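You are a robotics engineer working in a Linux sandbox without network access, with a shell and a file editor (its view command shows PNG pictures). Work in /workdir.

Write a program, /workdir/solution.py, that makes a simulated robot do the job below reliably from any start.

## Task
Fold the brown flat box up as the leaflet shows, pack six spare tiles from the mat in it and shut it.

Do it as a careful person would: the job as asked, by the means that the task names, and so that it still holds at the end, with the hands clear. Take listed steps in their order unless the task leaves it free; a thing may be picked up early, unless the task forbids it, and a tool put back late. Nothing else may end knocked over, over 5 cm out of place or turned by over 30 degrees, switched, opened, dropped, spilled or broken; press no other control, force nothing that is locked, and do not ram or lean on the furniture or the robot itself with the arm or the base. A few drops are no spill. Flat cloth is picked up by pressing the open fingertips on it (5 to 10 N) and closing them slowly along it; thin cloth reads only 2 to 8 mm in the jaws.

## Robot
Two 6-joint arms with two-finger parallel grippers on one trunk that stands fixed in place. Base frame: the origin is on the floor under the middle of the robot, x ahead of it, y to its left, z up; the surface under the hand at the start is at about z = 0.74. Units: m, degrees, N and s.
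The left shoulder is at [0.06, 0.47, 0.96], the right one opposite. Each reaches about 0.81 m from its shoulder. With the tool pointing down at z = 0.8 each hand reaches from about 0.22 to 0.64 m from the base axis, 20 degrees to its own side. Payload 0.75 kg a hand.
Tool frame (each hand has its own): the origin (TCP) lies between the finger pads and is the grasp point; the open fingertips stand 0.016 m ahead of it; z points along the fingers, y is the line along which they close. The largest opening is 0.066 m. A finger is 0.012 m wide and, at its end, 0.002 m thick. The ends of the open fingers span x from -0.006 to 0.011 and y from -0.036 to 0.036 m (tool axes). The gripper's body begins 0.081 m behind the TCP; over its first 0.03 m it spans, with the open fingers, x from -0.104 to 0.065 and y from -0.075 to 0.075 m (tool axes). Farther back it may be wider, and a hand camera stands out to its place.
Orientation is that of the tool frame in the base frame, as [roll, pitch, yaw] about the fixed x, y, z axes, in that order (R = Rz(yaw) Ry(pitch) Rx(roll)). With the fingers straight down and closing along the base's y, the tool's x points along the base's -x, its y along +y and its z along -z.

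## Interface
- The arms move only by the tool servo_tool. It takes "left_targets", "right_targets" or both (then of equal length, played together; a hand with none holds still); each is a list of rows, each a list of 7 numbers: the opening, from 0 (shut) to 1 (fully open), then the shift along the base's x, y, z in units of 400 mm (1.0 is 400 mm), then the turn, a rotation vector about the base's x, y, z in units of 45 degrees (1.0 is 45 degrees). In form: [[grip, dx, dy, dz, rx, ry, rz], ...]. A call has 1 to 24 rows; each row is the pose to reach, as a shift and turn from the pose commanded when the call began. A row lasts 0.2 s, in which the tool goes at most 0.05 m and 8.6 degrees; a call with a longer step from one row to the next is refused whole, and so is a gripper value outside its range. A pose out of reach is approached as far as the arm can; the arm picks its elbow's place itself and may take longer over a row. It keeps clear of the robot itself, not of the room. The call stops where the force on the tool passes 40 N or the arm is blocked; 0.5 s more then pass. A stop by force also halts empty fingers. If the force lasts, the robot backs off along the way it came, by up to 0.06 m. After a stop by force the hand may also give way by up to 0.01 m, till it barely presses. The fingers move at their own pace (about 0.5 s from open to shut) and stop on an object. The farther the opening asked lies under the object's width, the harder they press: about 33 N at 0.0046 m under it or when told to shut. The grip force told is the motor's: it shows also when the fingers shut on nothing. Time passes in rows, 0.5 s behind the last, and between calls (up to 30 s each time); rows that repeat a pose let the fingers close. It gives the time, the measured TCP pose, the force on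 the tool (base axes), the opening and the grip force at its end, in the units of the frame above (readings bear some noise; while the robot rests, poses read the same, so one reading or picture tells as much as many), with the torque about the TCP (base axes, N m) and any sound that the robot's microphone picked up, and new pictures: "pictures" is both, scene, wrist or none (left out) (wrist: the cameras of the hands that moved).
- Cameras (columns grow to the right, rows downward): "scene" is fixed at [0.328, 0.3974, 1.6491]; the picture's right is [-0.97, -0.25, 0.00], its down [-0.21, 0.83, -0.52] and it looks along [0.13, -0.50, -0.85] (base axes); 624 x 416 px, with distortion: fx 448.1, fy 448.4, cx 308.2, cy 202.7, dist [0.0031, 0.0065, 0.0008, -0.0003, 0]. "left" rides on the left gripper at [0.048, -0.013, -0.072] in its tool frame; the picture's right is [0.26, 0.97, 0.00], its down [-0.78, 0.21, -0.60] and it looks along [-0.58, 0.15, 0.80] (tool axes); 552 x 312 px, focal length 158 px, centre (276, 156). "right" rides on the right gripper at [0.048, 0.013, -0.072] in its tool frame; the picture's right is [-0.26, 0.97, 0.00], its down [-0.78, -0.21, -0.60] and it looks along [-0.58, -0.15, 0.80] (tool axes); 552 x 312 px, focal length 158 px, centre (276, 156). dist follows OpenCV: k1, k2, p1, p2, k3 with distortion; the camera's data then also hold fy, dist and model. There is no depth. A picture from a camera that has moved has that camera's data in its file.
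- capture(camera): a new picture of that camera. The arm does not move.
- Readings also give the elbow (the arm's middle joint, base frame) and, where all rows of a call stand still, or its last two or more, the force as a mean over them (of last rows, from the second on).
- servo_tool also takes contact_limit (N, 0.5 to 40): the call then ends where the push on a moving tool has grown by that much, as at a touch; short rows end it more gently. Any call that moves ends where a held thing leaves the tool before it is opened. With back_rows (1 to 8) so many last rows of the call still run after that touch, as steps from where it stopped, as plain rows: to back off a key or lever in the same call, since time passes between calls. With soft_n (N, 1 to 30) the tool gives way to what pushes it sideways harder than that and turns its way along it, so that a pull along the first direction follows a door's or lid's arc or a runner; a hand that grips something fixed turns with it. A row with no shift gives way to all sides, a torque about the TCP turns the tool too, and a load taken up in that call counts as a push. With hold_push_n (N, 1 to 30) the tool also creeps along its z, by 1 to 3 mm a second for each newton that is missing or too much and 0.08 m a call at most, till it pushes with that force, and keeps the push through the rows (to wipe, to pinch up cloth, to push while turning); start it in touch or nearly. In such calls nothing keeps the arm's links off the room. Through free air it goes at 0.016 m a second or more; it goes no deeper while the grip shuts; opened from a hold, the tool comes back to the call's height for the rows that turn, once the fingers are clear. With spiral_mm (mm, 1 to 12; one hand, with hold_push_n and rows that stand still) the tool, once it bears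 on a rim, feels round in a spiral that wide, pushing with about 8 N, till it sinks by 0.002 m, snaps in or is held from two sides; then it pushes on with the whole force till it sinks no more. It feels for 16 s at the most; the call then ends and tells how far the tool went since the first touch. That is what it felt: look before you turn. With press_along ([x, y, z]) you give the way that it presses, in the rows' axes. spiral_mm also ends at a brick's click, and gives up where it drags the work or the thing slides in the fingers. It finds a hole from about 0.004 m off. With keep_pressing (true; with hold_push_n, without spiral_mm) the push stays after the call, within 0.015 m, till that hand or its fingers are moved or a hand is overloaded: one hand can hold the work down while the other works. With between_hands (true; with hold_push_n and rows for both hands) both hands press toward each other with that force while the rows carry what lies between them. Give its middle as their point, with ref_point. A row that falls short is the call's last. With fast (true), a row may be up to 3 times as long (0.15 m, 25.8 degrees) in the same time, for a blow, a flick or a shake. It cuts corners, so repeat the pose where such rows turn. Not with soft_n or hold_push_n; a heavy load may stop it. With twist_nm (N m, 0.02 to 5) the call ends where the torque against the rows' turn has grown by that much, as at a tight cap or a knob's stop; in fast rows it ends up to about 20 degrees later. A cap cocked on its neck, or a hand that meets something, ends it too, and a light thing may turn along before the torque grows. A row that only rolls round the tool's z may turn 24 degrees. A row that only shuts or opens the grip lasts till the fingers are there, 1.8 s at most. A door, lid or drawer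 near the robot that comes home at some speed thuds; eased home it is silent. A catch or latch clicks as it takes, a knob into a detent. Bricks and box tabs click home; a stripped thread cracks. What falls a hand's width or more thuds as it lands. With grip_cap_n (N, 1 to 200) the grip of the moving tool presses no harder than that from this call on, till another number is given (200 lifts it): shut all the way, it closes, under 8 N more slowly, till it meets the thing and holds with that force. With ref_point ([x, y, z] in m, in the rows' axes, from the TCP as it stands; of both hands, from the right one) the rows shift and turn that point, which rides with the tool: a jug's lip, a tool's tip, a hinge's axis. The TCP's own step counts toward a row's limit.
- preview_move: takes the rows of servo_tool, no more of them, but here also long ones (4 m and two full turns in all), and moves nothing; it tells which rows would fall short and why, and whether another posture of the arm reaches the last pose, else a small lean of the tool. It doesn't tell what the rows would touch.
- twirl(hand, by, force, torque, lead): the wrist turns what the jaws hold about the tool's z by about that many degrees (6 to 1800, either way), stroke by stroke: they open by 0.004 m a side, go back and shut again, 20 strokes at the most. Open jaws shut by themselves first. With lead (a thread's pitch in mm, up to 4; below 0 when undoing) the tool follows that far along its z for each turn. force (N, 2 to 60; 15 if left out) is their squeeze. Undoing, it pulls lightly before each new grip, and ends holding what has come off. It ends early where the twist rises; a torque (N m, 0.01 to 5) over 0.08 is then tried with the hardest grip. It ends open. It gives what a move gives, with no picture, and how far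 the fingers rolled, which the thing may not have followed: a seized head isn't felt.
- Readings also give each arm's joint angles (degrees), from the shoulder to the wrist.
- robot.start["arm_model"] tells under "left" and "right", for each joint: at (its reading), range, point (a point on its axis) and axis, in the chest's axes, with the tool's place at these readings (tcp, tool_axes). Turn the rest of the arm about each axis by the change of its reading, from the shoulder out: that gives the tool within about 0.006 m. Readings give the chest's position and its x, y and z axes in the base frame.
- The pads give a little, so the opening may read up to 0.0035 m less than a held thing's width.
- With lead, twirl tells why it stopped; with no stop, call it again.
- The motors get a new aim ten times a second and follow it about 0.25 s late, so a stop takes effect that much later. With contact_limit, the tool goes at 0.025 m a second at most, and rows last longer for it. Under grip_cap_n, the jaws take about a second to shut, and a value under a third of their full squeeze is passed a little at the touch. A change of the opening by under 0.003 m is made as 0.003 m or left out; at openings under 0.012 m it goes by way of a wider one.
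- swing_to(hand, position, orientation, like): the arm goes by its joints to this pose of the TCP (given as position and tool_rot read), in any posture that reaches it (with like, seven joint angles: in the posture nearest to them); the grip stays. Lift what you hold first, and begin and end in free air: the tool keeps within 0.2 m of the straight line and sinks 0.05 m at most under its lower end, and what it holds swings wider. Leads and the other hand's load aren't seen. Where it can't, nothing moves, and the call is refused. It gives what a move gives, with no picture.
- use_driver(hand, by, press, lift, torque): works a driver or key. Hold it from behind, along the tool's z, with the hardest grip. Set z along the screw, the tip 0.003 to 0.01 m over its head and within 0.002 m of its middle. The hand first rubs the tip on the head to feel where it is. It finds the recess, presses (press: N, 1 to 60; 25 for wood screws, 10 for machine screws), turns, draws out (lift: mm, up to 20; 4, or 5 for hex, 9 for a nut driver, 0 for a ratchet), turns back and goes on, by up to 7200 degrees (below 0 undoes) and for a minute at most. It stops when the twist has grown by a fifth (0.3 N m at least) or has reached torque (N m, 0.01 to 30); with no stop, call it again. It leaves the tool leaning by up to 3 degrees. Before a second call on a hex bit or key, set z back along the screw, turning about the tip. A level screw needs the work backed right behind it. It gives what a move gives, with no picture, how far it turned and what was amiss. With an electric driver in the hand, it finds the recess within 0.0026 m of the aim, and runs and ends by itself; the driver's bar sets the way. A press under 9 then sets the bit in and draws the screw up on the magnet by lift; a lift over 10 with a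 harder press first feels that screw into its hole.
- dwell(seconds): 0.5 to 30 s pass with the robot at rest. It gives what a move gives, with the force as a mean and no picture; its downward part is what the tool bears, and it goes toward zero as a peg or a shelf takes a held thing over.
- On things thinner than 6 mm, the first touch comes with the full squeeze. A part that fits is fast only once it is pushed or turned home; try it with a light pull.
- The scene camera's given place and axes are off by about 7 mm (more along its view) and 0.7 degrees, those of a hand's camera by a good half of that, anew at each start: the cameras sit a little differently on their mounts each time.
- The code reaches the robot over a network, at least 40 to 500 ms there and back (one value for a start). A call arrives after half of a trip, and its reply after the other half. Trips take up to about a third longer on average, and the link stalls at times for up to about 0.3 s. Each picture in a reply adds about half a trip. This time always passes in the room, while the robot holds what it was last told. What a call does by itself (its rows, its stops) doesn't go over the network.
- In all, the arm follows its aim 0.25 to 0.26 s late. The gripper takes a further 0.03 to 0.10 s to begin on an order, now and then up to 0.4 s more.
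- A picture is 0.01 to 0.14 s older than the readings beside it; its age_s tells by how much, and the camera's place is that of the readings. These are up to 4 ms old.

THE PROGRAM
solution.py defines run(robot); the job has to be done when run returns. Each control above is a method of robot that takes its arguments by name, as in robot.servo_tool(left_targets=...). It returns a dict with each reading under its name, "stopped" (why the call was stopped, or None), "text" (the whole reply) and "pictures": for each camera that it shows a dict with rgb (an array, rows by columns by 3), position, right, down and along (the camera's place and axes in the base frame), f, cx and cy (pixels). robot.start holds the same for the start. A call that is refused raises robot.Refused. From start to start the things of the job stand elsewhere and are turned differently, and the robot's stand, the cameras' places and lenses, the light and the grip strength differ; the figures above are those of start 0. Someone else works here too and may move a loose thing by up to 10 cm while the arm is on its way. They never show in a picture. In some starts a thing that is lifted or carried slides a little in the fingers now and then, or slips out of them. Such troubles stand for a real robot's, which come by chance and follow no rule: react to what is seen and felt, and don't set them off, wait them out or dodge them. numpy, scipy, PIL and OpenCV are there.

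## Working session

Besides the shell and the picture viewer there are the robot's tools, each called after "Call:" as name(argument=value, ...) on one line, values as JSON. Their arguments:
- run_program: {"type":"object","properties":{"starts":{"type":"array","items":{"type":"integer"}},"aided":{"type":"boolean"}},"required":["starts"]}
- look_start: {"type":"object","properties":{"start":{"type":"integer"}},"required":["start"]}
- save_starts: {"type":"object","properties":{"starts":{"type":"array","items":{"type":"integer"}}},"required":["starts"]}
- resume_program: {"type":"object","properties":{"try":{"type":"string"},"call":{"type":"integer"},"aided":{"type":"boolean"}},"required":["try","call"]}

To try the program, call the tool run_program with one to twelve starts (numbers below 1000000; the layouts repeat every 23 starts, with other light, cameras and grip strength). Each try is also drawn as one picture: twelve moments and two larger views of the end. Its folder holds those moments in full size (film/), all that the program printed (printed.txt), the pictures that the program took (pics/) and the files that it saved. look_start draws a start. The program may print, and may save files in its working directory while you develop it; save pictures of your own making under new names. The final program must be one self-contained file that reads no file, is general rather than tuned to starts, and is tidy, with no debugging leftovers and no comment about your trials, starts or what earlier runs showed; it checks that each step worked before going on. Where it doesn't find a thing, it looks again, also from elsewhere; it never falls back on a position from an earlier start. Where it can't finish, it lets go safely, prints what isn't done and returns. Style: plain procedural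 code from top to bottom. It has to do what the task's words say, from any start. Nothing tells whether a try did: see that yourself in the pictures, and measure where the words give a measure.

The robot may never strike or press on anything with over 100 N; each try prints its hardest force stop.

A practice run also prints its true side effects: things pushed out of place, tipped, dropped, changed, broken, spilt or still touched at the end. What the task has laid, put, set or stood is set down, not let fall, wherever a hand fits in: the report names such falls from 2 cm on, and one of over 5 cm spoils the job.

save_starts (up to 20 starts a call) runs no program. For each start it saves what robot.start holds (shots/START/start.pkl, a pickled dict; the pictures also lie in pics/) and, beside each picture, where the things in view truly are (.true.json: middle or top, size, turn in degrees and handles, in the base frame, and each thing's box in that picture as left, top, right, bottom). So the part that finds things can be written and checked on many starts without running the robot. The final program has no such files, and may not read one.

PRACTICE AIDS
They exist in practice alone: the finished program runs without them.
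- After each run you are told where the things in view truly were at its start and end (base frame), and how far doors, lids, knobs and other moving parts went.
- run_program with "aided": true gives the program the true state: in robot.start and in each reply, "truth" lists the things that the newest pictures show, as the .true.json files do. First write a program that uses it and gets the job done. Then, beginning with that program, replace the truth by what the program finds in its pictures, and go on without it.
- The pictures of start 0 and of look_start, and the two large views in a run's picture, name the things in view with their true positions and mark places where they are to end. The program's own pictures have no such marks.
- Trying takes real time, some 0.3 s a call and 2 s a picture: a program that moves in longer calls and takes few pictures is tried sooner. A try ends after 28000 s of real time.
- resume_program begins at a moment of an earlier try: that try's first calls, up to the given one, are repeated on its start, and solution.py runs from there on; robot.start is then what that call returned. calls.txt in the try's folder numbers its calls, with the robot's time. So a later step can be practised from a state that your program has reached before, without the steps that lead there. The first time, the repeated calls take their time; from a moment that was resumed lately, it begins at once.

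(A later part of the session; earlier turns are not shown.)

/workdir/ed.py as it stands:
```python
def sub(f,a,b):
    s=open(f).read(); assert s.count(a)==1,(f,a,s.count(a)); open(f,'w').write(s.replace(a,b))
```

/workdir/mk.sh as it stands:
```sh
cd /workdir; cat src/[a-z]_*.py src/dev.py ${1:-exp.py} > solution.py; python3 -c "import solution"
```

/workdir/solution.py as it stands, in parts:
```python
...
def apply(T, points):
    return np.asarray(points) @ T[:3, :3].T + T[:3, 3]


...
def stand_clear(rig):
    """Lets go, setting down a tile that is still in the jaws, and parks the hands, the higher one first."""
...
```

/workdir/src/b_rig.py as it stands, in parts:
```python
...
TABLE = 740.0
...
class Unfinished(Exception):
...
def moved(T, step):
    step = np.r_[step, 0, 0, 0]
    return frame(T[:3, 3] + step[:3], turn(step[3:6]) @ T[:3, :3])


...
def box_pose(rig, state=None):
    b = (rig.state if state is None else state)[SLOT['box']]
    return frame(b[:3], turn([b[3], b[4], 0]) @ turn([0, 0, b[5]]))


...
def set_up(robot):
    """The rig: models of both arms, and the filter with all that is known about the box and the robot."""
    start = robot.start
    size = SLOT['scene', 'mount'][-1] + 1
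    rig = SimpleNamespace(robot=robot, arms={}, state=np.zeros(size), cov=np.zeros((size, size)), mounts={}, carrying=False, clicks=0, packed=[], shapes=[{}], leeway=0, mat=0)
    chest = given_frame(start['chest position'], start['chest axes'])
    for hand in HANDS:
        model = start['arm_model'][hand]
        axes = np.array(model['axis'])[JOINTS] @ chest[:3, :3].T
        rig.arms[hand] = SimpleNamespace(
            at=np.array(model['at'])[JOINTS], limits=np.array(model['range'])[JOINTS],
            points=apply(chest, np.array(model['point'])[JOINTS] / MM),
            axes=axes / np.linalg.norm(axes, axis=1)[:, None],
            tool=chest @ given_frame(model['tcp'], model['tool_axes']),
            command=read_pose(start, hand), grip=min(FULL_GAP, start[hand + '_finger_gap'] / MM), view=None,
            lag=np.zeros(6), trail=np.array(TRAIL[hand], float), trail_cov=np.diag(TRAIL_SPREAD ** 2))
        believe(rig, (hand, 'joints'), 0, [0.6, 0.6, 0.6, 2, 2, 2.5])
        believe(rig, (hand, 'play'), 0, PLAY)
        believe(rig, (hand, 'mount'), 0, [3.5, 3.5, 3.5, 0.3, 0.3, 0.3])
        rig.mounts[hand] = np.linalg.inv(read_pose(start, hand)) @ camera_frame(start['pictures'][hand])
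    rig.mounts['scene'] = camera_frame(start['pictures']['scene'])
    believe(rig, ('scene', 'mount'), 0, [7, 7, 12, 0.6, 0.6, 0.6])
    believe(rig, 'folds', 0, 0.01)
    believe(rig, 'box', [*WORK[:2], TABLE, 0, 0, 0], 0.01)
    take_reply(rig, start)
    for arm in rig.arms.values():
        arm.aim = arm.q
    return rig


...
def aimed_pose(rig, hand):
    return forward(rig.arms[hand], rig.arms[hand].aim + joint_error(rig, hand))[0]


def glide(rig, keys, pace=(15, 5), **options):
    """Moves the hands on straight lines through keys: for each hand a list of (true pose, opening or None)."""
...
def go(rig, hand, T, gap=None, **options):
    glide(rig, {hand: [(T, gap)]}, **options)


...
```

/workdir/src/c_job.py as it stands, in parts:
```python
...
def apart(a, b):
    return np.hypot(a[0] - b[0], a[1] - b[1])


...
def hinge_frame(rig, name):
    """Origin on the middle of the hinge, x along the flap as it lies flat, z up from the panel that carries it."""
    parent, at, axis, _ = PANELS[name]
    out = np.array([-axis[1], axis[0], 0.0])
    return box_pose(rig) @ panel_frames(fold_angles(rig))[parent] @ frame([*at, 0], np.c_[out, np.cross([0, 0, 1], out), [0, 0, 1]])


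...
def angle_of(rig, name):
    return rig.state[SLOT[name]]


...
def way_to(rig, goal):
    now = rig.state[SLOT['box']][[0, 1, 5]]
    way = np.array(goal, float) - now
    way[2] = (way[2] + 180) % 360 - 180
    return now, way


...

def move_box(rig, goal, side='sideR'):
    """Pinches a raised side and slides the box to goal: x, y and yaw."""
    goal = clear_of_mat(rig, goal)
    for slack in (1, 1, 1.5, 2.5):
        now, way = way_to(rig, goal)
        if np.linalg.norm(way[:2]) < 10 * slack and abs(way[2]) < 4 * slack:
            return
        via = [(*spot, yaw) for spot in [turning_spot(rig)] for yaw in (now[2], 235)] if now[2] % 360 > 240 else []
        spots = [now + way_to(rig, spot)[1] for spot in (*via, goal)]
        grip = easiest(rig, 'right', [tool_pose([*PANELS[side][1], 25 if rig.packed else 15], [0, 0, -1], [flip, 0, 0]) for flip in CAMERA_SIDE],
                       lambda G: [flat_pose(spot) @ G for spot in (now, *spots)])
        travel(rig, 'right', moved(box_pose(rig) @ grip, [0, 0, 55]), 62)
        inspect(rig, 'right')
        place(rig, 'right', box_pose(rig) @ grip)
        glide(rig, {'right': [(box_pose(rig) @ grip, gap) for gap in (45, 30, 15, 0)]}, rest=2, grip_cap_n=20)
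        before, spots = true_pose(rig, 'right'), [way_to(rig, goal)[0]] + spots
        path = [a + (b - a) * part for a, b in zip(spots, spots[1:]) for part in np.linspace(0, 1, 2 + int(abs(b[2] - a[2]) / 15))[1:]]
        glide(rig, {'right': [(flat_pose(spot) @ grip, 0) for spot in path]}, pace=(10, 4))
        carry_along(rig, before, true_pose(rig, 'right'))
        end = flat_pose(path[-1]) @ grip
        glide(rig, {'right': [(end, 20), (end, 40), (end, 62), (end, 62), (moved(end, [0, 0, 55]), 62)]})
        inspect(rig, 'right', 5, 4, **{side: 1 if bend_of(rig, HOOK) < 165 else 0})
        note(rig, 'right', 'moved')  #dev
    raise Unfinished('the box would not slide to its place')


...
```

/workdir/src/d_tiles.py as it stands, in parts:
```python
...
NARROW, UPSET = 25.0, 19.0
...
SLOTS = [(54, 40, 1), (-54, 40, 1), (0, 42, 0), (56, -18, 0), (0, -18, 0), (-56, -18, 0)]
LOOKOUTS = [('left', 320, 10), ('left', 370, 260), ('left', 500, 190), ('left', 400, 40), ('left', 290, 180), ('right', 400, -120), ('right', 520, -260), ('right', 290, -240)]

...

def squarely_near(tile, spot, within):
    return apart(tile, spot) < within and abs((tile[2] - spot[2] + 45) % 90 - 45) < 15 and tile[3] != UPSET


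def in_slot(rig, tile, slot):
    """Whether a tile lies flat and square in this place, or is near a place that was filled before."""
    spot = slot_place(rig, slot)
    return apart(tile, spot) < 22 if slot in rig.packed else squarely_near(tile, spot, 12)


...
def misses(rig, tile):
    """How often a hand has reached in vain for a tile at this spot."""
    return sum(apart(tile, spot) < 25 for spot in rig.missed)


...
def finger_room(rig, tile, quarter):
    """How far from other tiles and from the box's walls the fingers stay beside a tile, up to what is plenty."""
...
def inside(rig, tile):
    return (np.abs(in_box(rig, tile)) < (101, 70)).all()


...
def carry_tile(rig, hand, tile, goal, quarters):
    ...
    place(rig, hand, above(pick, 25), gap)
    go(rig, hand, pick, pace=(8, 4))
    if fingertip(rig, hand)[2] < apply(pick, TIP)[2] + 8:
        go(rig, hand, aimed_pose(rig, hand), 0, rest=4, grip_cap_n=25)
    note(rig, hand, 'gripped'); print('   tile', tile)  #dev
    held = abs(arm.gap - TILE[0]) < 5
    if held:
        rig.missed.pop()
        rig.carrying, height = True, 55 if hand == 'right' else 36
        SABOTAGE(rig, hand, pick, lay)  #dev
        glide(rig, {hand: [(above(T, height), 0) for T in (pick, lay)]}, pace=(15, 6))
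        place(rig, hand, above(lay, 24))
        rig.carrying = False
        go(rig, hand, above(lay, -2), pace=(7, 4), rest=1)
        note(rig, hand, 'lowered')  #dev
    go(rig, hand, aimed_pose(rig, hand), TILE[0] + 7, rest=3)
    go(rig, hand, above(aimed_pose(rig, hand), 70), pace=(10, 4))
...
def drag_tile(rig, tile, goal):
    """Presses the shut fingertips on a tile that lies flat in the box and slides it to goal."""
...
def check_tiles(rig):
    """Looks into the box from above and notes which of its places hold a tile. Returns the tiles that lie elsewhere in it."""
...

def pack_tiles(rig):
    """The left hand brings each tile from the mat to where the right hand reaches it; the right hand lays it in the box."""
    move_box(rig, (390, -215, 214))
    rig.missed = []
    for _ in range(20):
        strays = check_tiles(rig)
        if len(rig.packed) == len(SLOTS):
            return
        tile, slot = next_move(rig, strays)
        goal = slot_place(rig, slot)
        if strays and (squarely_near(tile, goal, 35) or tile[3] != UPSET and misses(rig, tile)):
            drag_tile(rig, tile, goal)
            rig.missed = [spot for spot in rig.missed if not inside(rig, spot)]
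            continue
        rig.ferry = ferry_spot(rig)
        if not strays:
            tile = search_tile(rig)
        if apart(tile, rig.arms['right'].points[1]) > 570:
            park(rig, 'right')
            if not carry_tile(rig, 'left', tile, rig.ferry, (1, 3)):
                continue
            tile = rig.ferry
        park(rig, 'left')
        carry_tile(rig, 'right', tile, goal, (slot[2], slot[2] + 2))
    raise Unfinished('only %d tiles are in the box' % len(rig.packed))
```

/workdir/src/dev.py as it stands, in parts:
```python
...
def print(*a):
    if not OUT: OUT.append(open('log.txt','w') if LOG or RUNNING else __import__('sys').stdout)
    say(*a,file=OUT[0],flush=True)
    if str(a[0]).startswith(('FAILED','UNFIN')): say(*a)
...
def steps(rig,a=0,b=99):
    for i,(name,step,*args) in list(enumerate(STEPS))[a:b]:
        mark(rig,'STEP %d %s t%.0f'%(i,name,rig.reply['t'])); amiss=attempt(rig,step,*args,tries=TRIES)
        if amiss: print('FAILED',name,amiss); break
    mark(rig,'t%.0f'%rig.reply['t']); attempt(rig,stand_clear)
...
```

View /tmp/a.png

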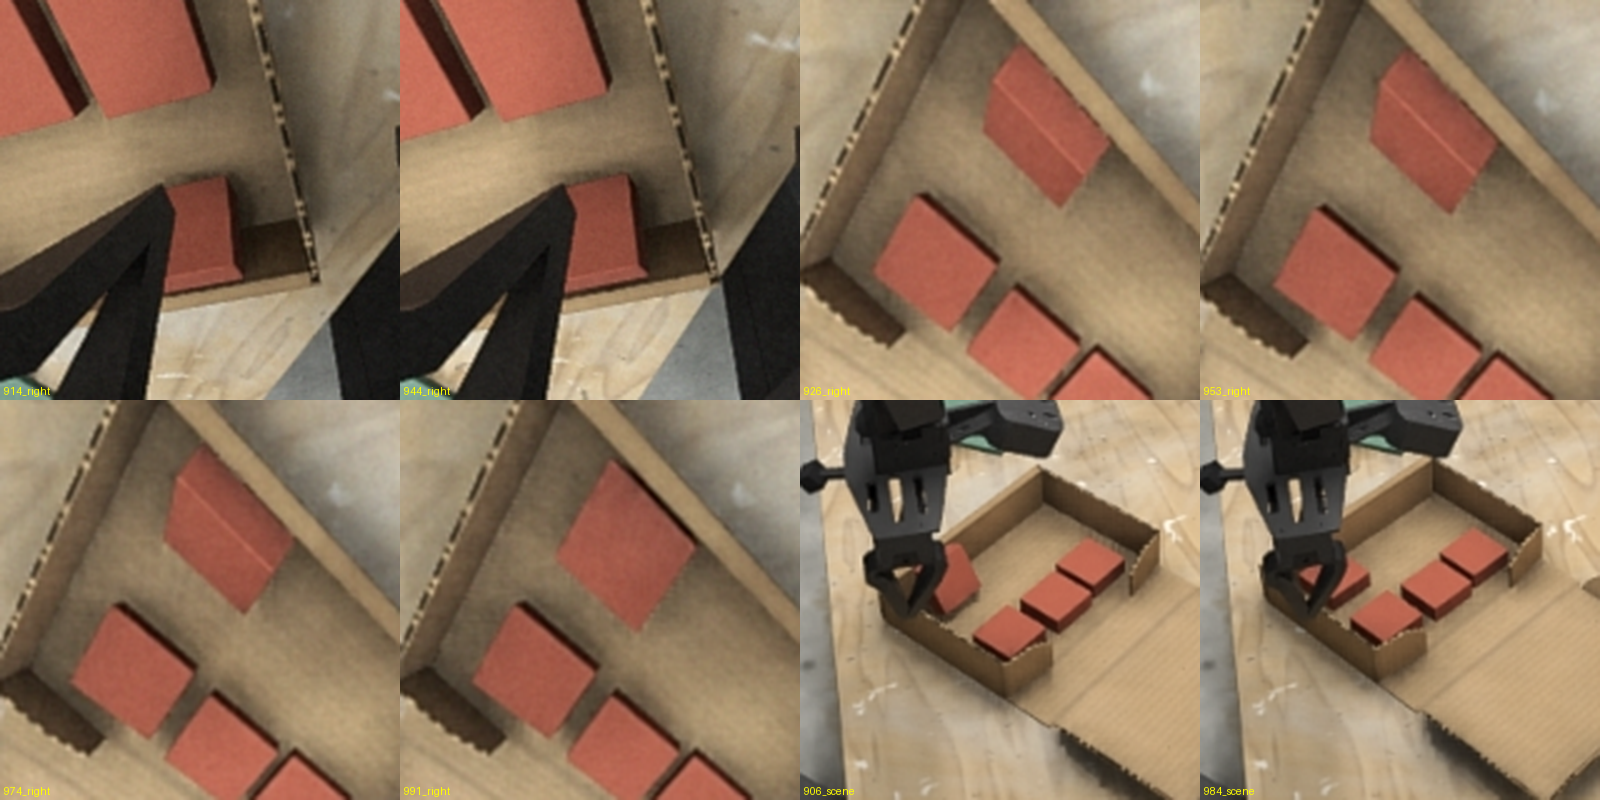

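```bash
cd /workdir && python3 - <<'EOF'
from ed import sub
f='src/d_tiles.py'
sub(f,"True, 55 if hand == 'right' else 36","True, 68 if hand == 'right' else 36")
sub(f,"LOOKOUTS = [","PACK_WORK = (390, -215, 214)\nLOOKOUTS = [")
sub(f,'''def pack_tiles(rig):
    """The left hand brings each tile from the mat to where the right hand reaches it; the right hand lays it in the box."""
    move_box(rig, (390, -215, 214))
    rig.missed = []
    for _ in range(20):
        strays = check_tiles(rig)
''','''def better_slid(rig, tile):
    """A stray tile is gripped and slid by turns. It is slid first if the fingers have no room beside it."""
    cramped = max(finger_room(rig, tile, quarter) for quarter in (0, 1)) < 2
    return tile[3] != UPSET and cramped == rig.fixes % 2


def pack_tiles(rig):
    """The left hand brings each tile from the mat to where the right hand reaches it; the right hand lays it in the box."""
    rig.missed = []
    for count in range(20):
        if not count or apart(box_pose(rig)[:2, 3], PACK_WORK) > 30:
            move_box(rig, PACK_WORK)
        strays = check_tiles(rig)
''')
sub(f,'''        if strays and (squarely_near(tile, goal, 35) or tile[3] != UPSET and misses(rig, tile)):
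            drag_tile(rig, tile, goal)
            rig.missed = [spot for spot in rig.missed if not inside(rig, spot)]
            continue
''','''        rig.fixes = rig.fixes + 1 if strays else 0
        if strays and better_slid(rig, tile):
            drag_tile(rig, tile, goal)
            continue
''')
sub(f,'''def squarely_near(tile, spot, within):
    return apart(tile, spot) < within and abs((tile[2] - spot[2] + 45) % 90 - 45) < 15 and tile[3] != UPSET


''','')
sub(f,'''    return apart(tile, spot) < 22 if slot in rig.packed else squarely_near(tile, spot, 12)
''','''    if slot in rig.packed:
        return apart(tile, spot) < 22
    return apart(tile, spot) < 12 and abs((tile[2] - spot[2] + 45) % 90 - 45) < 15 and tile[3] != UPSET
''')
sub('src/b_rig.py',"packed=[], shapes","packed=[], fixes=0, shapes")
f='src/c_job.py'
sub(f,'''def move_box(rig, goal, side='sideR'):
    """Pinches a raised side and slides the box to goal: x, y and yaw."""
''','''def move_box(rig, goal):
    """Pinches the right side, or the left if that is too near the robot, and slides the box to goal: x, y and yaw."""
''')
sub(f,'''        spots = [now + way_to(rig, spot)[1] for spot in (*via, goal)]
''','''        spots = [now + way_to(rig, spot)[1] for spot in (*via, goal)]
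        side = 'sideL' if hinge_frame(rig, 'sideR')[0, 3] < 250 and angle_of(rig, 'sideL') > 60 else 'sideR'
''')
EOF
grep -n "squarely_near\|misses(" src/*.py
cat > exp_sab2.py <<'EOF'
import os
START=int(os.getcwd().split('start')[-1]) if 'start' in os.getcwd() else 0
TRIES=8
N=None
# (x, y, height) of a release in the box frame; SHOVE: after which check the box is slid by the right hand without the program being told
PLAN={500:[(54,8,6),N,N,N,(56,-40,6)],501:[N,N,N,(56,-54,58),N,N,(0,-56,58)],502:[N,(-54,10,6),N,N,N,(0,-58,60),N,(-56,-38,6)],
      503:[(69,40,6),N,N,(71,-18,6),N,(-68,-28,6)],504:[N,N,N,N,(-5,-56,58),N,(-50,-58,58)],505:[N,N,(0,20,6),N,N,N,(-50,-55,58)],
      242:[(54,8,6),N,(-30,-30,6),N,N,(56,-40,6)],255:[N,N,N,(56,-57,58)]}.get(START,[])
def SABOTAGE(rig,hand,pick,lay):
    if hand=='left' or not PLAN or lay[2,3]>TABLE+32 or inside(rig,pick[:2,3]): return
    s=PLAN.pop(0); print('SABOTAGE',s)
    if s is None: return
    T=lay.copy(); T[:2,3]=apply(box_pose(rig),[*s[:2],0])[:2]
    glide(rig,{hand:[(moved(U,[0,0,68]),0) for U in (pick,T)]+[(moved(T,[0,0,s[2]]),0)]})
    rig.carrying=False
    go(rig,hand,aimed_pose(rig,hand),56,rest=3); go(rig,hand,moved(aimed_pose(rig,hand),[0,0,60]))
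    raise Unfinished('sabotage')
def experiment(rig):
    if START in (506,507):
        steps(rig,0,12)
        try: move_box(rig,(325,-170,211) if START==506 else (318,-200,222))
        except Unfinished as e: print('shove',e)
        stand_clear(rig)
        print('sideR x',hinge_frame(rig,'sideR')[0,3])
        steps(rig,12)
    else: steps(rig)
EOF
sh mk.sh exp_sab2.py
```

```text
src/d_tiles.py:70:def misses(rig, tile):
src/d_tiles.py:92:            if not inside(rig, tile) and misses(rig, tile) < 2:
```

Call:
run_program(starts=[242,255,500,501,502,503,504,505,506,507,508,509], aided=true)

```text
start 242: the program ran to its end; ended at 1904 s after 1199 calls; force stops 3, the hardest at 47 N; side effects: none; picture: runs/104_start242/film.png
truly, at the start (base frame, m): brown flat box middle [0.406, -0.203, 0.741], turned -130.0 degrees; spare tile middle [0.325, 0.159, 0.757], turned -80.0 degrees; brown flat box inside top [0.408, -0.204, 0.743], turned -130.0 degrees; spare tile middle [0.494, 0.175, 0.757], turned -87.0 degrees; spare tile middle [0.333, 0.075, 0.757], turned -90.0 degrees; spare tile middle [0.418, 0.083, 0.757], turned -77.0 degrees; spare tile middle [0.41, 0.167, 0.757], turned -82.0 degrees; spare tile middle [0.502, 0.092, 0.757], turned -89.0 degrees; brown flat box wall top middle [0.314, -0.125, 0.741], turned to -0.0 degrees (shut 90.0, open 0.0); brown flat box front wall middle [0.333, -0.141, 0.741], turned to -0.0 degrees (shut 90.0, open 0.0); brown flat box inner wall middle [0.295, -0.11, 0.741], turned to 0.0 degrees (shut 90.0, open 0.0); brown flat box left front ear middle [0.41, -0.046, 0.741], turned to -0.0 degrees (shut 90.0, open 0.0); brown flat box right front ear middle [0.252, -0.234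, 0.741], turned to -0.0 degrees (shut 90.0, open 0.0); mat middle [0.414, 0.125, 0.744], turned -84.0 degrees; brown flat box left side middle [0.485, -0.109, 0.741], turned to 0.0 degrees (shut 90.0, open 0.0); brown flat box right side middle [0.327, -0.297, 0.741], turned to 0.0 degrees (shut 90.0, open 0.0)
truly, at the end (base frame, m): brown flat box middle [0.384, -0.218, 0.741], turned -145.0 degrees; spare tile middle [0.327, -0.234, 0.752], turned -143.0 degrees; brown flat box inside top [0.385, -0.219, 0.743], turned -145.0 degrees; spare tile middle [0.36, -0.279, 0.752], turned -145.0 degrees; spare tile middle [0.416, -0.169, 0.752], turned 125.0 degrees; spare tile middle [0.447, -0.215, 0.752], turned -145.0 degrees; spare tile middle [0.406, -0.247, 0.752], turned -55.0 degrees; spare tile middle [0.345, -0.232, 0.77], turned 35.0 degrees; brown flat box right back ear middle [0.363, -0.323, 0.763], turned to 82.8 degrees (shut 90.0, open 0.0); brown flat box right side middle [0.301, -0.276, 0.763], turned to 89.8 degrees (shut 90.0, open 0.0); brown flat box right lid wing middle [0.409, -0.431, 0.757], turned to 70.7 degrees (shut 90.0, open 0.0); brown flat box back wall middle [0.439, -0.296, 0.741], turned to 0.0 degrees (shut 90.0, open 0.0); brown flat box lid middle [0.491, -0.37, 0.742], turned to -0.0 degrees (shut 90.0, open 0.0); mat middle [0.414, 0.125, 0.744], turned -84.0 degrees; brown flat box wall top middle [0.343, -0.16, 0.784], turned to 94.9 degrees (shut 90.0, open 0.0); brown flat box inner wall middle [0.345, -0.163, 0.763], turned to 84.1 degrees (shut 90.0, open 0.0)
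truly, parts that move: brown flat box wall top turns from 90 (shut) to 0 (open) degrees: -0 at the start, -0.2 to 110.8 on the way, 94.9 at the end; brown flat box front wall turns from 90 (shut) to 0 (open) degrees: -0 at the start, -1.2 to 89.9 on the way, 89.3 at the end; brown flat box inner wall turns from 90 (shut) to 0 (open) degrees: 0 at the start, -5.1 to 107.9 on the way, 84.1 at the end; brown flat box left front ear turns from 90 (shut) to 0 (open) degrees: -0 at the start, -5.5 to 157.4 on the way, 89.5 at the end; brown flat box right front ear turns from 90 (shut) to 0 (open) degrees: -0 at the start, -17.2 to 158.4 on the way, 89.5 at the end; brown flat box left side turns from 90 (shut) to 0 (open) degrees: 0 at the start, 0 to 137.5 on the way, 89.8 at the end; brown flat box right side turns from 90 (shut) to 0 (open) degrees: 0 at the start, 0 to 142.4 on the way, 89.8 at the end; brown flat box right back ear turns from 90 (shut) to 0 (open) degrees: 0 at the start, -17.2 to 159.2 on the way, 82.8 at the end
FAILED packing the tiles only 5 tiles are in the box, and no other is in sight

start 255: the program ran to its end; ended at 1722 s after 1124 calls; force stops 2, the hardest at 45 N; side effects: none; picture: runs/104_start255/film.png
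truly, at the start (base frame, m): brown flat box middle [0.391, -0.255, 0.741], turned -108.0 degrees; spare tile middle [0.404, 0.017, 0.757], turned 145.0 degrees; brown flat box inside top [0.393, -0.256, 0.743], turned -108.0 degrees; spare tile middle [0.333, 0.062, 0.757], turned 143.0 degrees; spare tile middle [0.379, 0.134, 0.757], turned 155.0 degrees; spare tile middle [0.45, 0.088, 0.757], turned 150.0 degrees; spare tile middle [0.495, 0.16, 0.757], turned 152.0 degrees; spare tile middle [0.424, 0.205, 0.757], turned 142.0 degrees; mat middle [0.414, 0.111, 0.744], turned 148.0 degrees; brown flat box front wall middle [0.3, -0.225, 0.741], turned to -0.0 degrees (shut 90.0, open 0.0); brown flat box left side middle [0.43, -0.138, 0.741], turned to 0.0 degrees (shut 90.0, open 0.0); brown flat box wall top middle [0.277, -0.217, 0.741], turned to -0.0 degrees (shut 90.0, open 0.0); brown flat box left front ear middle [0.337, -0.108, 0.741], turned to -0.0 degrees (shut 90.0, open 0.0); brown flat box inner wall middle [0.253, -0.209, 0.741], turned to -0.0 degrees (shut 90.0, open 0.0); brown flat box back wall middle [0.482, -0.285, 0.741], turned to -0.0 degrees (shut 90.0, open 0.0); brown flat box left back ear middle [0.52, -0.168, 0.741], turned to 0.0 degrees (shut 90.0, open 0.0)
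truly, at the end (base frame, m): brown flat box inside top [0.354, -0.173, 0.743], turned -139.0 degrees; brown flat box right lid wing middle [0.281, -0.238, 0.765], turned to 87.4 degrees (shut 90.0, open 0.0); brown flat box right side middle [0.276, -0.238, 0.763], turned to 89.4 degrees (shut 90.0, open 0.0); brown flat box back wall middle [0.401, -0.228, 0.763], turned to 89.8 degrees (shut 90.0, open 0.0); brown flat box lid middle [0.356, -0.176, 0.781], turned to 92.9 degrees (shut 90.0, open 0.0); mat middle [0.414, 0.111, 0.744], turned 148.0 degrees; brown flat box wall top middle [0.307, -0.118, 0.784], turned to 90.8 degrees (shut 90.0, open 0.0); brown flat box lid flap middle [0.312, -0.123, 0.761], turned to 87.2 degrees (shut 90.0, open 0.0); brown flat box inner wall middle [0.309, -0.121, 0.763], turned to 88.2 degrees (shut 90.0, open 0.0); brown flat box front wall middle [0.305, -0.115, 0.763], turned to 89.3 degrees (shut 90.0, open 0.0); brown flat box left side middle [0.43, -0.106, 0.763], turned to 89.7 degrees (shut 90.0, open 0.0)
truly, parts that move: brown flat box front wall turns from 90 (shut) to 0 (open) degrees: -0 at the start, -1.5 to 92.2 on the way, 89.3 at the end; brown flat box left side turns from 90 (shut) to 0 (open) degrees: 0 at the start, 0 to 140.4 on the way, 89.7 at the end; brown flat box wall top turns from 90 (shut) to 0 (open) degrees: -0 at the start, -0.1 to 105.3 on the way, 90.8 at the end; brown flat box left front ear turns from 90 (shut) to 0 (open) degrees: -0 at the start, -12.6 to 155.4 on the way, 89.5 at the end; brown flat box inner wall turns from 90 (shut) to 0 (open) degrees: -0 at the start, -4.2 to 107.8 on the way, 88.2 at the end; brown flat box back wall turns from 90 (shut) to 0 (open) degrees: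 -0 at the start, -0.4 to 90.6 on the way, 89.8 at the end; brown flat box left back ear turns from 90 (shut) to 0 (open) degrees: 0 at the start, -12.6 to 157.1 on the way, 89.5 at the end; brown flat box right side turns from 90 (shut) to 0 (open) degrees: 0 at the start, 0 to 140.4 on the way, 89.4 at the end

start 500: the program ran to its end; ended at 2166 s after 1364 calls; force stops 3, the hardest at 51 N; side effects: none; picture: runs/104_start500/film.png
truly, at the start (base frame, m): brown flat box middle [0.373, -0.13, 0.741], turned -95.0 degrees; spare tile middle [0.373, 0.157, 0.757], turned 130.0 degrees; brown flat box inside top [0.375, -0.131, 0.743], turned -95.0 degrees; spare tile middle [0.493, 0.158, 0.757], turned 137.0 degrees; spare tile middle [0.553, 0.219, 0.757], turned 139.0 degrees; spare tile middle [0.433, 0.098, 0.757], turned 132.0 degrees; spare tile middle [0.433, 0.217, 0.757], turned 142.0 degrees; spare tile middle [0.493, 0.278, 0.757], turned 129.0 degrees; brown flat box front wall middle [0.277, -0.122, 0.741], turned to -0.0 degrees (shut 90.0, open 0.0); brown flat box wall top middle [0.253, -0.12, 0.741], turned to -0.0 degrees (shut 90.0, open 0.0); brown flat box inner wall middle [0.228, -0.118, 0.741], turned to 0.0 degrees (shut 90.0, open 0.0); brown flat box left front ear middle [0.286, 0.0, 0.741], turned to -0.0 degrees (shut 90.0, open 0.0); mat middle [0.463, 0.188, 0.744], turned 135.0 degrees; brown flat box left side middle [0.383, -0.008, 0.741], turned to 0.0 degrees (shut 90.0, open 0.0); brown flat box right front ear middle [0.265, -0.245, 0.741], turned to -0.0 degrees (shut 90.0, open 0.0); brown flat box right side middle [0.363, -0.253, 0.741], turned to 0.0 degrees (shut 90.0, open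 0.0)
truly, at the end (base frame, m): brown flat box middle [0.39, -0.215, 0.741], turned -145.0 degrees; spare tile middle [0.334, -0.231, 0.752], turned 35.0 degrees; brown flat box inside top [0.391, -0.216, 0.743], turned -145.0 degrees; spare tile middle [0.366, -0.277, 0.752], turned 36.0 degrees; spare tile middle [0.454, -0.214, 0.752], turned 125.0 degrees; spare tile middle [0.41, -0.247, 0.752], turned -145.0 degrees; spare tile middle [0.34, -0.22, 0.77], turned -143.0 degrees; spare tile middle [0.379, -0.196, 0.752], turned 127.0 degrees; brown flat box right side middle [0.307, -0.273, 0.763], turned to 89.8 degrees (shut 90.0, open 0.0); brown flat box right lid wing middle [0.413, -0.43, 0.755], turned to 58.5 degrees (shut 90.0, open 0.0); brown flat box back wall middle [0.445, -0.293, 0.741], turned to 0.0 degrees (shut 90.0, open 0.0); mat middle [0.463, 0.188, 0.744], turned 135.0 degrees; brown flat box lid middle [0.498, -0.367, 0.742], turned to -0.0 degrees (shut 90.0, open 0.0); brown flat box wall top middle [0.349, -0.157, 0.784], turned to 94.9 degrees (shut 90.0, open 0.0); brown flat box inner wall middle [0.352, -0.16, 0.763], turned to 84.1 degrees (shut 90.0, open 0.0); brown flat box lid flap middle [0.54, -0.428, 0.758], turned to 71.4 degrees (shut 90.0, open 0.0)
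truly, parts that move: brown flat box front wall turns from 90 (shut) to 0 (open) degrees: -0 at the start, -7 to 89.9 on the way, 89.3 at the end; brown flat box wall top turns from 90 (shut) to 0 (open) degrees: -0 at the start, -0.2 to 113.5 on the way, 94.9 at the end; brown flat box inner wall turns from 90 (shut) to 0 (open) degrees: 0 at the start, -4.9 to 108.6 on the way, 84.1 at the end; brown flat box left front ear turns from 90 (shut) to 0 (open) degrees: -0 at the start, -11.8 to 156 on the way, 89.5 at the end; brown flat box left side turns from 90 (shut) to 0 (open) degrees: 0 at the start, 0 to 140.2 on the way, 89.8 at the end; brown flat box right front ear turns from 90 (shut) to 0 (open) degrees: -0 at the start, -10.6 to 156.3 on the way, 89.5 at the end; brown flat box right side turns from 90 (shut) to 0 (open) degrees: 0 at the start, 0 to 139.8 on the way, 89.8 at the end; brown flat box right back ear turns from 90 (shut) to 0 (open) degrees: 0 at the start, -10.6 to 158.3 on the way, 88.9 at the end
FAILED packing the tiles only 5 tiles are in the box, and no other is in sight

start 501: the program ran to its end; ended at 2794 s after 1407 calls; force stops 2, the hardest at 43 N; side effects: none; picture: runs/104_start501/film.png
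truly, at the start (base frame, m): brown flat box middle [0.379, -0.143, 0.741], turned -95.0 degrees; spare tile middle [0.334, 0.159, 0.757], turned 7.0 degrees; brown flat box inside top [0.381, -0.144, 0.743], turned -95.0 degrees; spare tile middle [0.409, 0.333, 0.757], turned -2.0 degrees; spare tile middle [0.413, 0.248, 0.757], turned 10.0 degrees; spare tile middle [0.418, 0.163, 0.757], turned -3.0 degrees; spare tile middle [0.33, 0.244, 0.757], turned 5.0 degrees; spare tile middle [0.325, 0.329, 0.757], turned 0.0 degrees; mat middle [0.372, 0.246, 0.744], turned 3.0 degrees; brown flat box left front ear middle [0.293, -0.012, 0.741], turned to -0.0 degrees (shut 90.0, open 0.0); brown flat box left side middle [0.391, -0.021, 0.741], turned to 0.0 degrees (shut 90.0, open 0.0); brown flat box front wall middle [0.284, -0.134, 0.741], turned to -0.0 degrees (shut 90.0, open 0.0); brown flat box wall top middle [0.259, -0.132, 0.741], turned to -0.0 degrees (shut 90.0, open 0.0); brown flat box inner wall middle [0.235, -0.129, 0.741], turned to 0.0 degrees (shut 90.0, open 0.0); brown flat box left back ear middle [0.485, -0.03, 0.741], turned to 0.0 degrees (shut 90.0, open 0.0); brown flat box back wall middle [0.474, -0.153, 0.741], turned to -0.0 degrees (shut 90.0, open 0.0)
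truly, at the end (base frame, m): brown flat box inside top [0.344, -0.159, 0.743], turned -137.0 degrees; brown flat box right back ear middle [0.336, -0.262, 0.763], turned to 89.4 degrees (shut 90.0, open 0.0); brown flat box right lid wing middle [0.275, -0.228, 0.765], turned to 87.5 degrees (shut 90.0, open 0.0); brown flat box right side middle [0.269, -0.227, 0.763], turned to 89.6 degrees (shut 90.0, open 0.0); mat middle [0.371, 0.246, 0.744], turned 3.0 degrees; brown flat box back wall middle [0.395, -0.212, 0.763], turned to 87.8 degrees (shut 90.0, open 0.0); brown flat box lid middle [0.348, -0.162, 0.781], turned to 94.9 degrees (shut 90.0, open 0.0); brown flat box wall top middle [0.295, -0.106, 0.784], turned to 92.1 degrees (shut 90.0, open 0.0); brown flat box lid flap middle [0.3, -0.112, 0.761], turned to 84.8 degrees (shut 90.0, open 0.0); brown flat box inner wall middle [0.297, -0.108, 0.763], turned to 86.9 degrees (shut 90.0, open 0.0); brown flat box front wall middle [0.292, -0.103, 0.763], turned to 89.3 degrees (shut 90.0, open 0.0); brown flat box left side middle [0.417, -0.088, 0.763], turned to 89.6 degrees (shut 90.0, open 0.0); orange work t-shirt middle [0.562, -0.718, 0.784], its own corners (two of the hem, then the upper outer ends) [[0.57, -0.812, 0.743], [0.544, -0.708, 0.742], [0.691, -0.799, 0.752], [0.503, -0.787, 0.741]], the middle of its top edge [0.594, -0.608, 0.745], 12% lying open
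truly, parts that move: brown flat box left front ear turns from 90 (shut) to 0 (open) degrees: -0 at the start, -8.9 to 155.2 on the way, 89.5 at the end; brown flat box left side turns from 90 (shut) to 0 (open) degrees: 0 at the start, 0 to 139.4 on the way, 89.6 at the end; brown flat box front wall turns from 90 (shut) to 0 (open) degrees: -0 at the start, -2.2 to 89.8 on the way, 89.3 at the end; brown flat box wall top turns from 90 (shut) to 0 (open) degrees: -0 at the start, -0.1 to 111.3 on the way, 92.1 at the end; brown flat box inner wall turns from 90 (shut) to 0 (open) degrees: 0 at the start, -4.8 to 105.4 on the way, 86.9 at the end; brown flat box left back ear turns from 90 (shut) to 0 (open) degrees: 0 at the start, -8.9 to 156.7 on the way, 90 at the end; brown flat box back wall turns from 90 (shut) to 0 (open) degrees: -0 at the start, -0.6 to 90.6 on the way, 87.8 at the end; brown flat box right side turns from 90 (shut) to 0 (open) degrees: 0 at the start, 0 to 141.2 on the way, 89.6 at the end

start 502: the program ran to its end; ended at 2572 s after 1424 calls; force stops 4, the hardest at 42 N; side effects: none; picture: runs/104_start502/film.png
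truly, at the start (base frame, m): brown flat box middle [0.405, -0.042, 0.741], turned -161.0 degrees; spare tile middle [0.489, 0.224, 0.757], turned 106.0 degrees; brown flat box inside top [0.406, -0.043, 0.743], turned -161.0 degrees; spare tile middle [0.322, 0.188, 0.757], turned 99.0 degrees; spare tile middle [0.405, 0.206, 0.757], turned 104.0 degrees; spare tile middle [0.305, 0.27, 0.757], turned 97.0 degrees; spare tile middle [0.388, 0.288, 0.757], turned 109.0 degrees; spare tile middle [0.471, 0.306, 0.757], turned 96.0 degrees; mat middle [0.397, 0.247, 0.744], turned 102.0 degrees; brown flat box right side middle [0.289, -0.082, 0.741], turned to 0.0 degrees (shut 90.0, open 0.0); brown flat box right front ear middle [0.257, 0.011, 0.741], turned to -0.0 degrees (shut 90.0, open 0.0); brown flat box front wall middle [0.374, 0.049, 0.741], turned to -0.0 degrees (shut 90.0, open 0.0); brown flat box inner wall middle [0.358, 0.096, 0.741], turned to 0.0 degrees (shut 90.0, open 0.0); brown flat box wall top middle [0.366, 0.073, 0.741], turned to -0.0 degrees (shut 90.0, open 0.0); brown flat box right back ear middle [0.32, -0.171, 0.741], turned to 0.0 degrees (shut 90.0, open 0.0); brown flat box left front ear middle [0.49, 0.091, 0.741], turned to -0.0 degrees (shut 90.0, open 0.0)
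truly, at the end (base frame, m): brown flat box middle [0.417, -0.173, 0.741], turned -89.0 degrees; spare tile middle [0.452, -0.233, 0.752], turned 89.0 degrees; brown flat box inside top [0.419, -0.173, 0.743], turned -89.0 degrees; spare tile middle [0.4, -0.117, 0.752], turned 90.0 degrees; spare tile middle [0.454, -0.116, 0.752], turned 88.0 degrees; spare tile middle [0.456, -0.173, 0.752], turned -180.0 degrees; spare tile middle [0.389, -0.238, 0.752], turned 177.0 degrees; spare tile middle [0.396, -0.172, 0.752], turned -89.0 degrees; brown flat box right side middle [0.419, -0.274, 0.763], turned to 89.9 degrees (shut 90.0, open 0.0); brown flat box right lid wing middle [0.498, -0.284, 0.832], turned to 16.5 degrees (shut 90.0, open 0.0); mat middle [0.397, 0.247, 0.744], turned 102.0 degrees; brown flat box lid flap middle [0.46, -0.172, 0.896], turned to 67.9 degrees (shut 90.0, open 0.0); brown flat box wall top middle [0.346, -0.174, 0.784], turned to 94.9 degrees (shut 90.0, open 0.0); brown flat box front wall middle [0.343, -0.174, 0.763], turned to 89.4 degrees (shut 90.0, open 0.0); brown flat box inner wall middle [0.35, -0.174, 0.763], turned to 84.1 degrees (shut 90.0, open 0.0); brown flat box right back ear middle [0.491, -0.249, 0.763], turned to 85.1 degrees (shut 90.0, open 0.0)
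truly, parts that move: brown flat box right side turns from 90 (shut) to 0 (open) degrees: 0 at the start, 0 to 141.7 on the way, 89.9 at the end; brown flat box right front ear turns from 90 (shut) to 0 (open) degrees: -0 at the start, -14.5 to 157.5 on the way, 89.5 at the end; brown flat box front wall turns from 90 (shut) to 0 (open) degrees: -0 at the start, -2.1 to 90.7 on the way, 89.4 at the end; brown flat box inner wall turns from 90 (shut) to 0 (open) degrees: 0 at the start, -4.7 to 105.3 on the way, 84.1 at the end; brown flat box wall top turns from 90 (shut) to 0 (open) degrees: -0 at the start, -0.2 to 110.6 on the way, 94.9 at the end; brown flat box right back ear turns from 90 (shut) to 0 (open) degrees: 0 at the start, -14.5 to 157.5 on the way, 85.1 at the end; brown flat box left front ear turns from 90 (shut) to 0 (open) degrees: -0 at the start, -9.8 to 155.5 on the way, 89.5 at the end; brown flat box right lid wing turns from 90 (shut) to 0 (open) degrees: 0 at the start, -0.8 to 118.8 on the way, 16.5 at the end

start 503: the program ran to its end; ended at 1938 s after 1133 calls; force stops 0; side effects: none; picture: runs/104_start503/film.png
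truly, at the start (base frame, m): brown flat box middle [0.332, -0.088, 0.741], turned 176.0 degrees; spare tile middle [0.38, 0.284, 0.757], turned 119.0 degrees; brown flat box inside top [0.331, -0.09, 0.743], turned 176.0 degrees; spare tile middle [0.333, 0.174, 0.757], turned 109.0 degrees; spare tile middle [0.459, 0.316, 0.757], turned 106.0 degrees; spare tile middle [0.412, 0.206, 0.757], turned 114.0 degrees; spare tile middle [0.302, 0.252, 0.757], turned 107.0 degrees; spare tile middle [0.491, 0.238, 0.757], turned 116.0 degrees; brown flat box front wall middle [0.338, 0.007, 0.741], turned to -0.0 degrees (shut 90.0, open 0.0); brown flat box wall top middle [0.339, 0.032, 0.741], turned to -0.0 degrees (shut 90.0, open 0.0); brown flat box right front ear middle [0.215, 0.017, 0.741], turned to -0.0 degrees (shut 90.0, open 0.0); brown flat box inner wall middle [0.341, 0.057, 0.741], turned to 0.0 degrees (shut 90.0, open 0.0); brown flat box right side middle [0.209, -0.08, 0.741], turned to 0.0 degrees (shut 90.0, open 0.0); mat middle [0.396, 0.245, 0.744], turned 112.0 degrees; brown flat box back wall middle [0.325, -0.184, 0.741], turned to -0.0 degrees (shut 90.0, open 0.0); brown flat box left front ear middle [0.461, 0.002, 0.741], turned to -0.0 degrees (shut 90.0, open 0.0)
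truly, at the end (base frame, m): brown flat box inside top [0.348, -0.172, 0.743], turned -139.0 degrees; brown flat box right lid wing middle [0.276, -0.238, 0.765], turned to 87.5 degrees (shut 90.0, open 0.0); brown flat box right side middle [0.271, -0.238, 0.763], turned to 89.6 degrees (shut 90.0, open 0.0); mat middle [0.396, 0.245, 0.744], turned 112.0 degrees; brown flat box back wall middle [0.396, -0.227, 0.763], turned to 90.0 degrees (shut 90.0, open 0.0); brown flat box lid middle [0.351, -0.175, 0.781], turned to 92.8 degrees (shut 90.0, open 0.0); brown flat box wall top middle [0.3, -0.118, 0.784], turned to 92.4 degrees (shut 90.0, open 0.0); brown flat box lid flap middle [0.305, -0.123, 0.761], turned to 87.3 degrees (shut 90.0, open 0.0); brown flat box inner wall middle [0.303, -0.121, 0.763], turned to 86.7 degrees (shut 90.0, open 0.0); brown flat box front wall middle [0.298, -0.115, 0.763], turned to 89.3 degrees (shut 90.0, open 0.0); brown flat box left lid wing middle [0.423, -0.109, 0.765], turned to 87.4 degrees (shut 90.0, open 0.0); orange work t-shirt middle [0.512, -0.668, 0.784], its own corners (two of the hem, then the upper outer ends) [[0.52, -0.762, 0.743], [0.494, -0.658, 0.742], [0.641, -0.749, 0.752], [0.453, -0.737, 0.741]], the middle of its top edge [0.544, -0.558, 0.745], 12% lying open; brown flat box left side middle [0.424, -0.104, 0.763], turned to 89.4 degrees (shut 90.0, open 0.0)
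truly, parts that move: brown flat box front wall turns from 90 (shut) to 0 (open) degrees: -0 at the start, -1.7 to 89.8 on the way, 89.3 at the end; brown flat box wall top turns from 90 (shut) to 0 (open) degrees: -0 at the start, -0.2 to 110.5 on the way, 92.4 at the end; brown flat box right front ear turns from 90 (shut) to 0 (open) degrees: -0 at the start, -4.6 to 158.2 on the way, 89.5 at the end; brown flat box inner wall turns from 90 (shut) to 0 (open) degrees: 0 at the start, -4 to 105.7 on the way, 86.7 at the end; brown flat box right side turns from 90 (shut) to 0 (open) degrees: 0 at the start, 0 to 142.6 on the way, 89.6 at the end; brown flat box back wall turns from 90 (shut) to 0 (open) degrees: -0 at the start, -0.6 to 90.6 on the way, 90 at the end; brown flat box left front ear turns from 90 (shut) to 0 (open) degrees: -0 at the start, -5.6 to 156.3 on the way, 89.5 at the end; brown flat box lid turns from 90 (shut) to 0 (open) degrees: 0 at the start, 0 to 92.8 on the way, 92.8 at the end

start 504: the program ran to its end; ended at 2633 s after 1392 calls; force stops 1, the hardest at 43 N; side effects: none; picture: runs/104_start504/film.png
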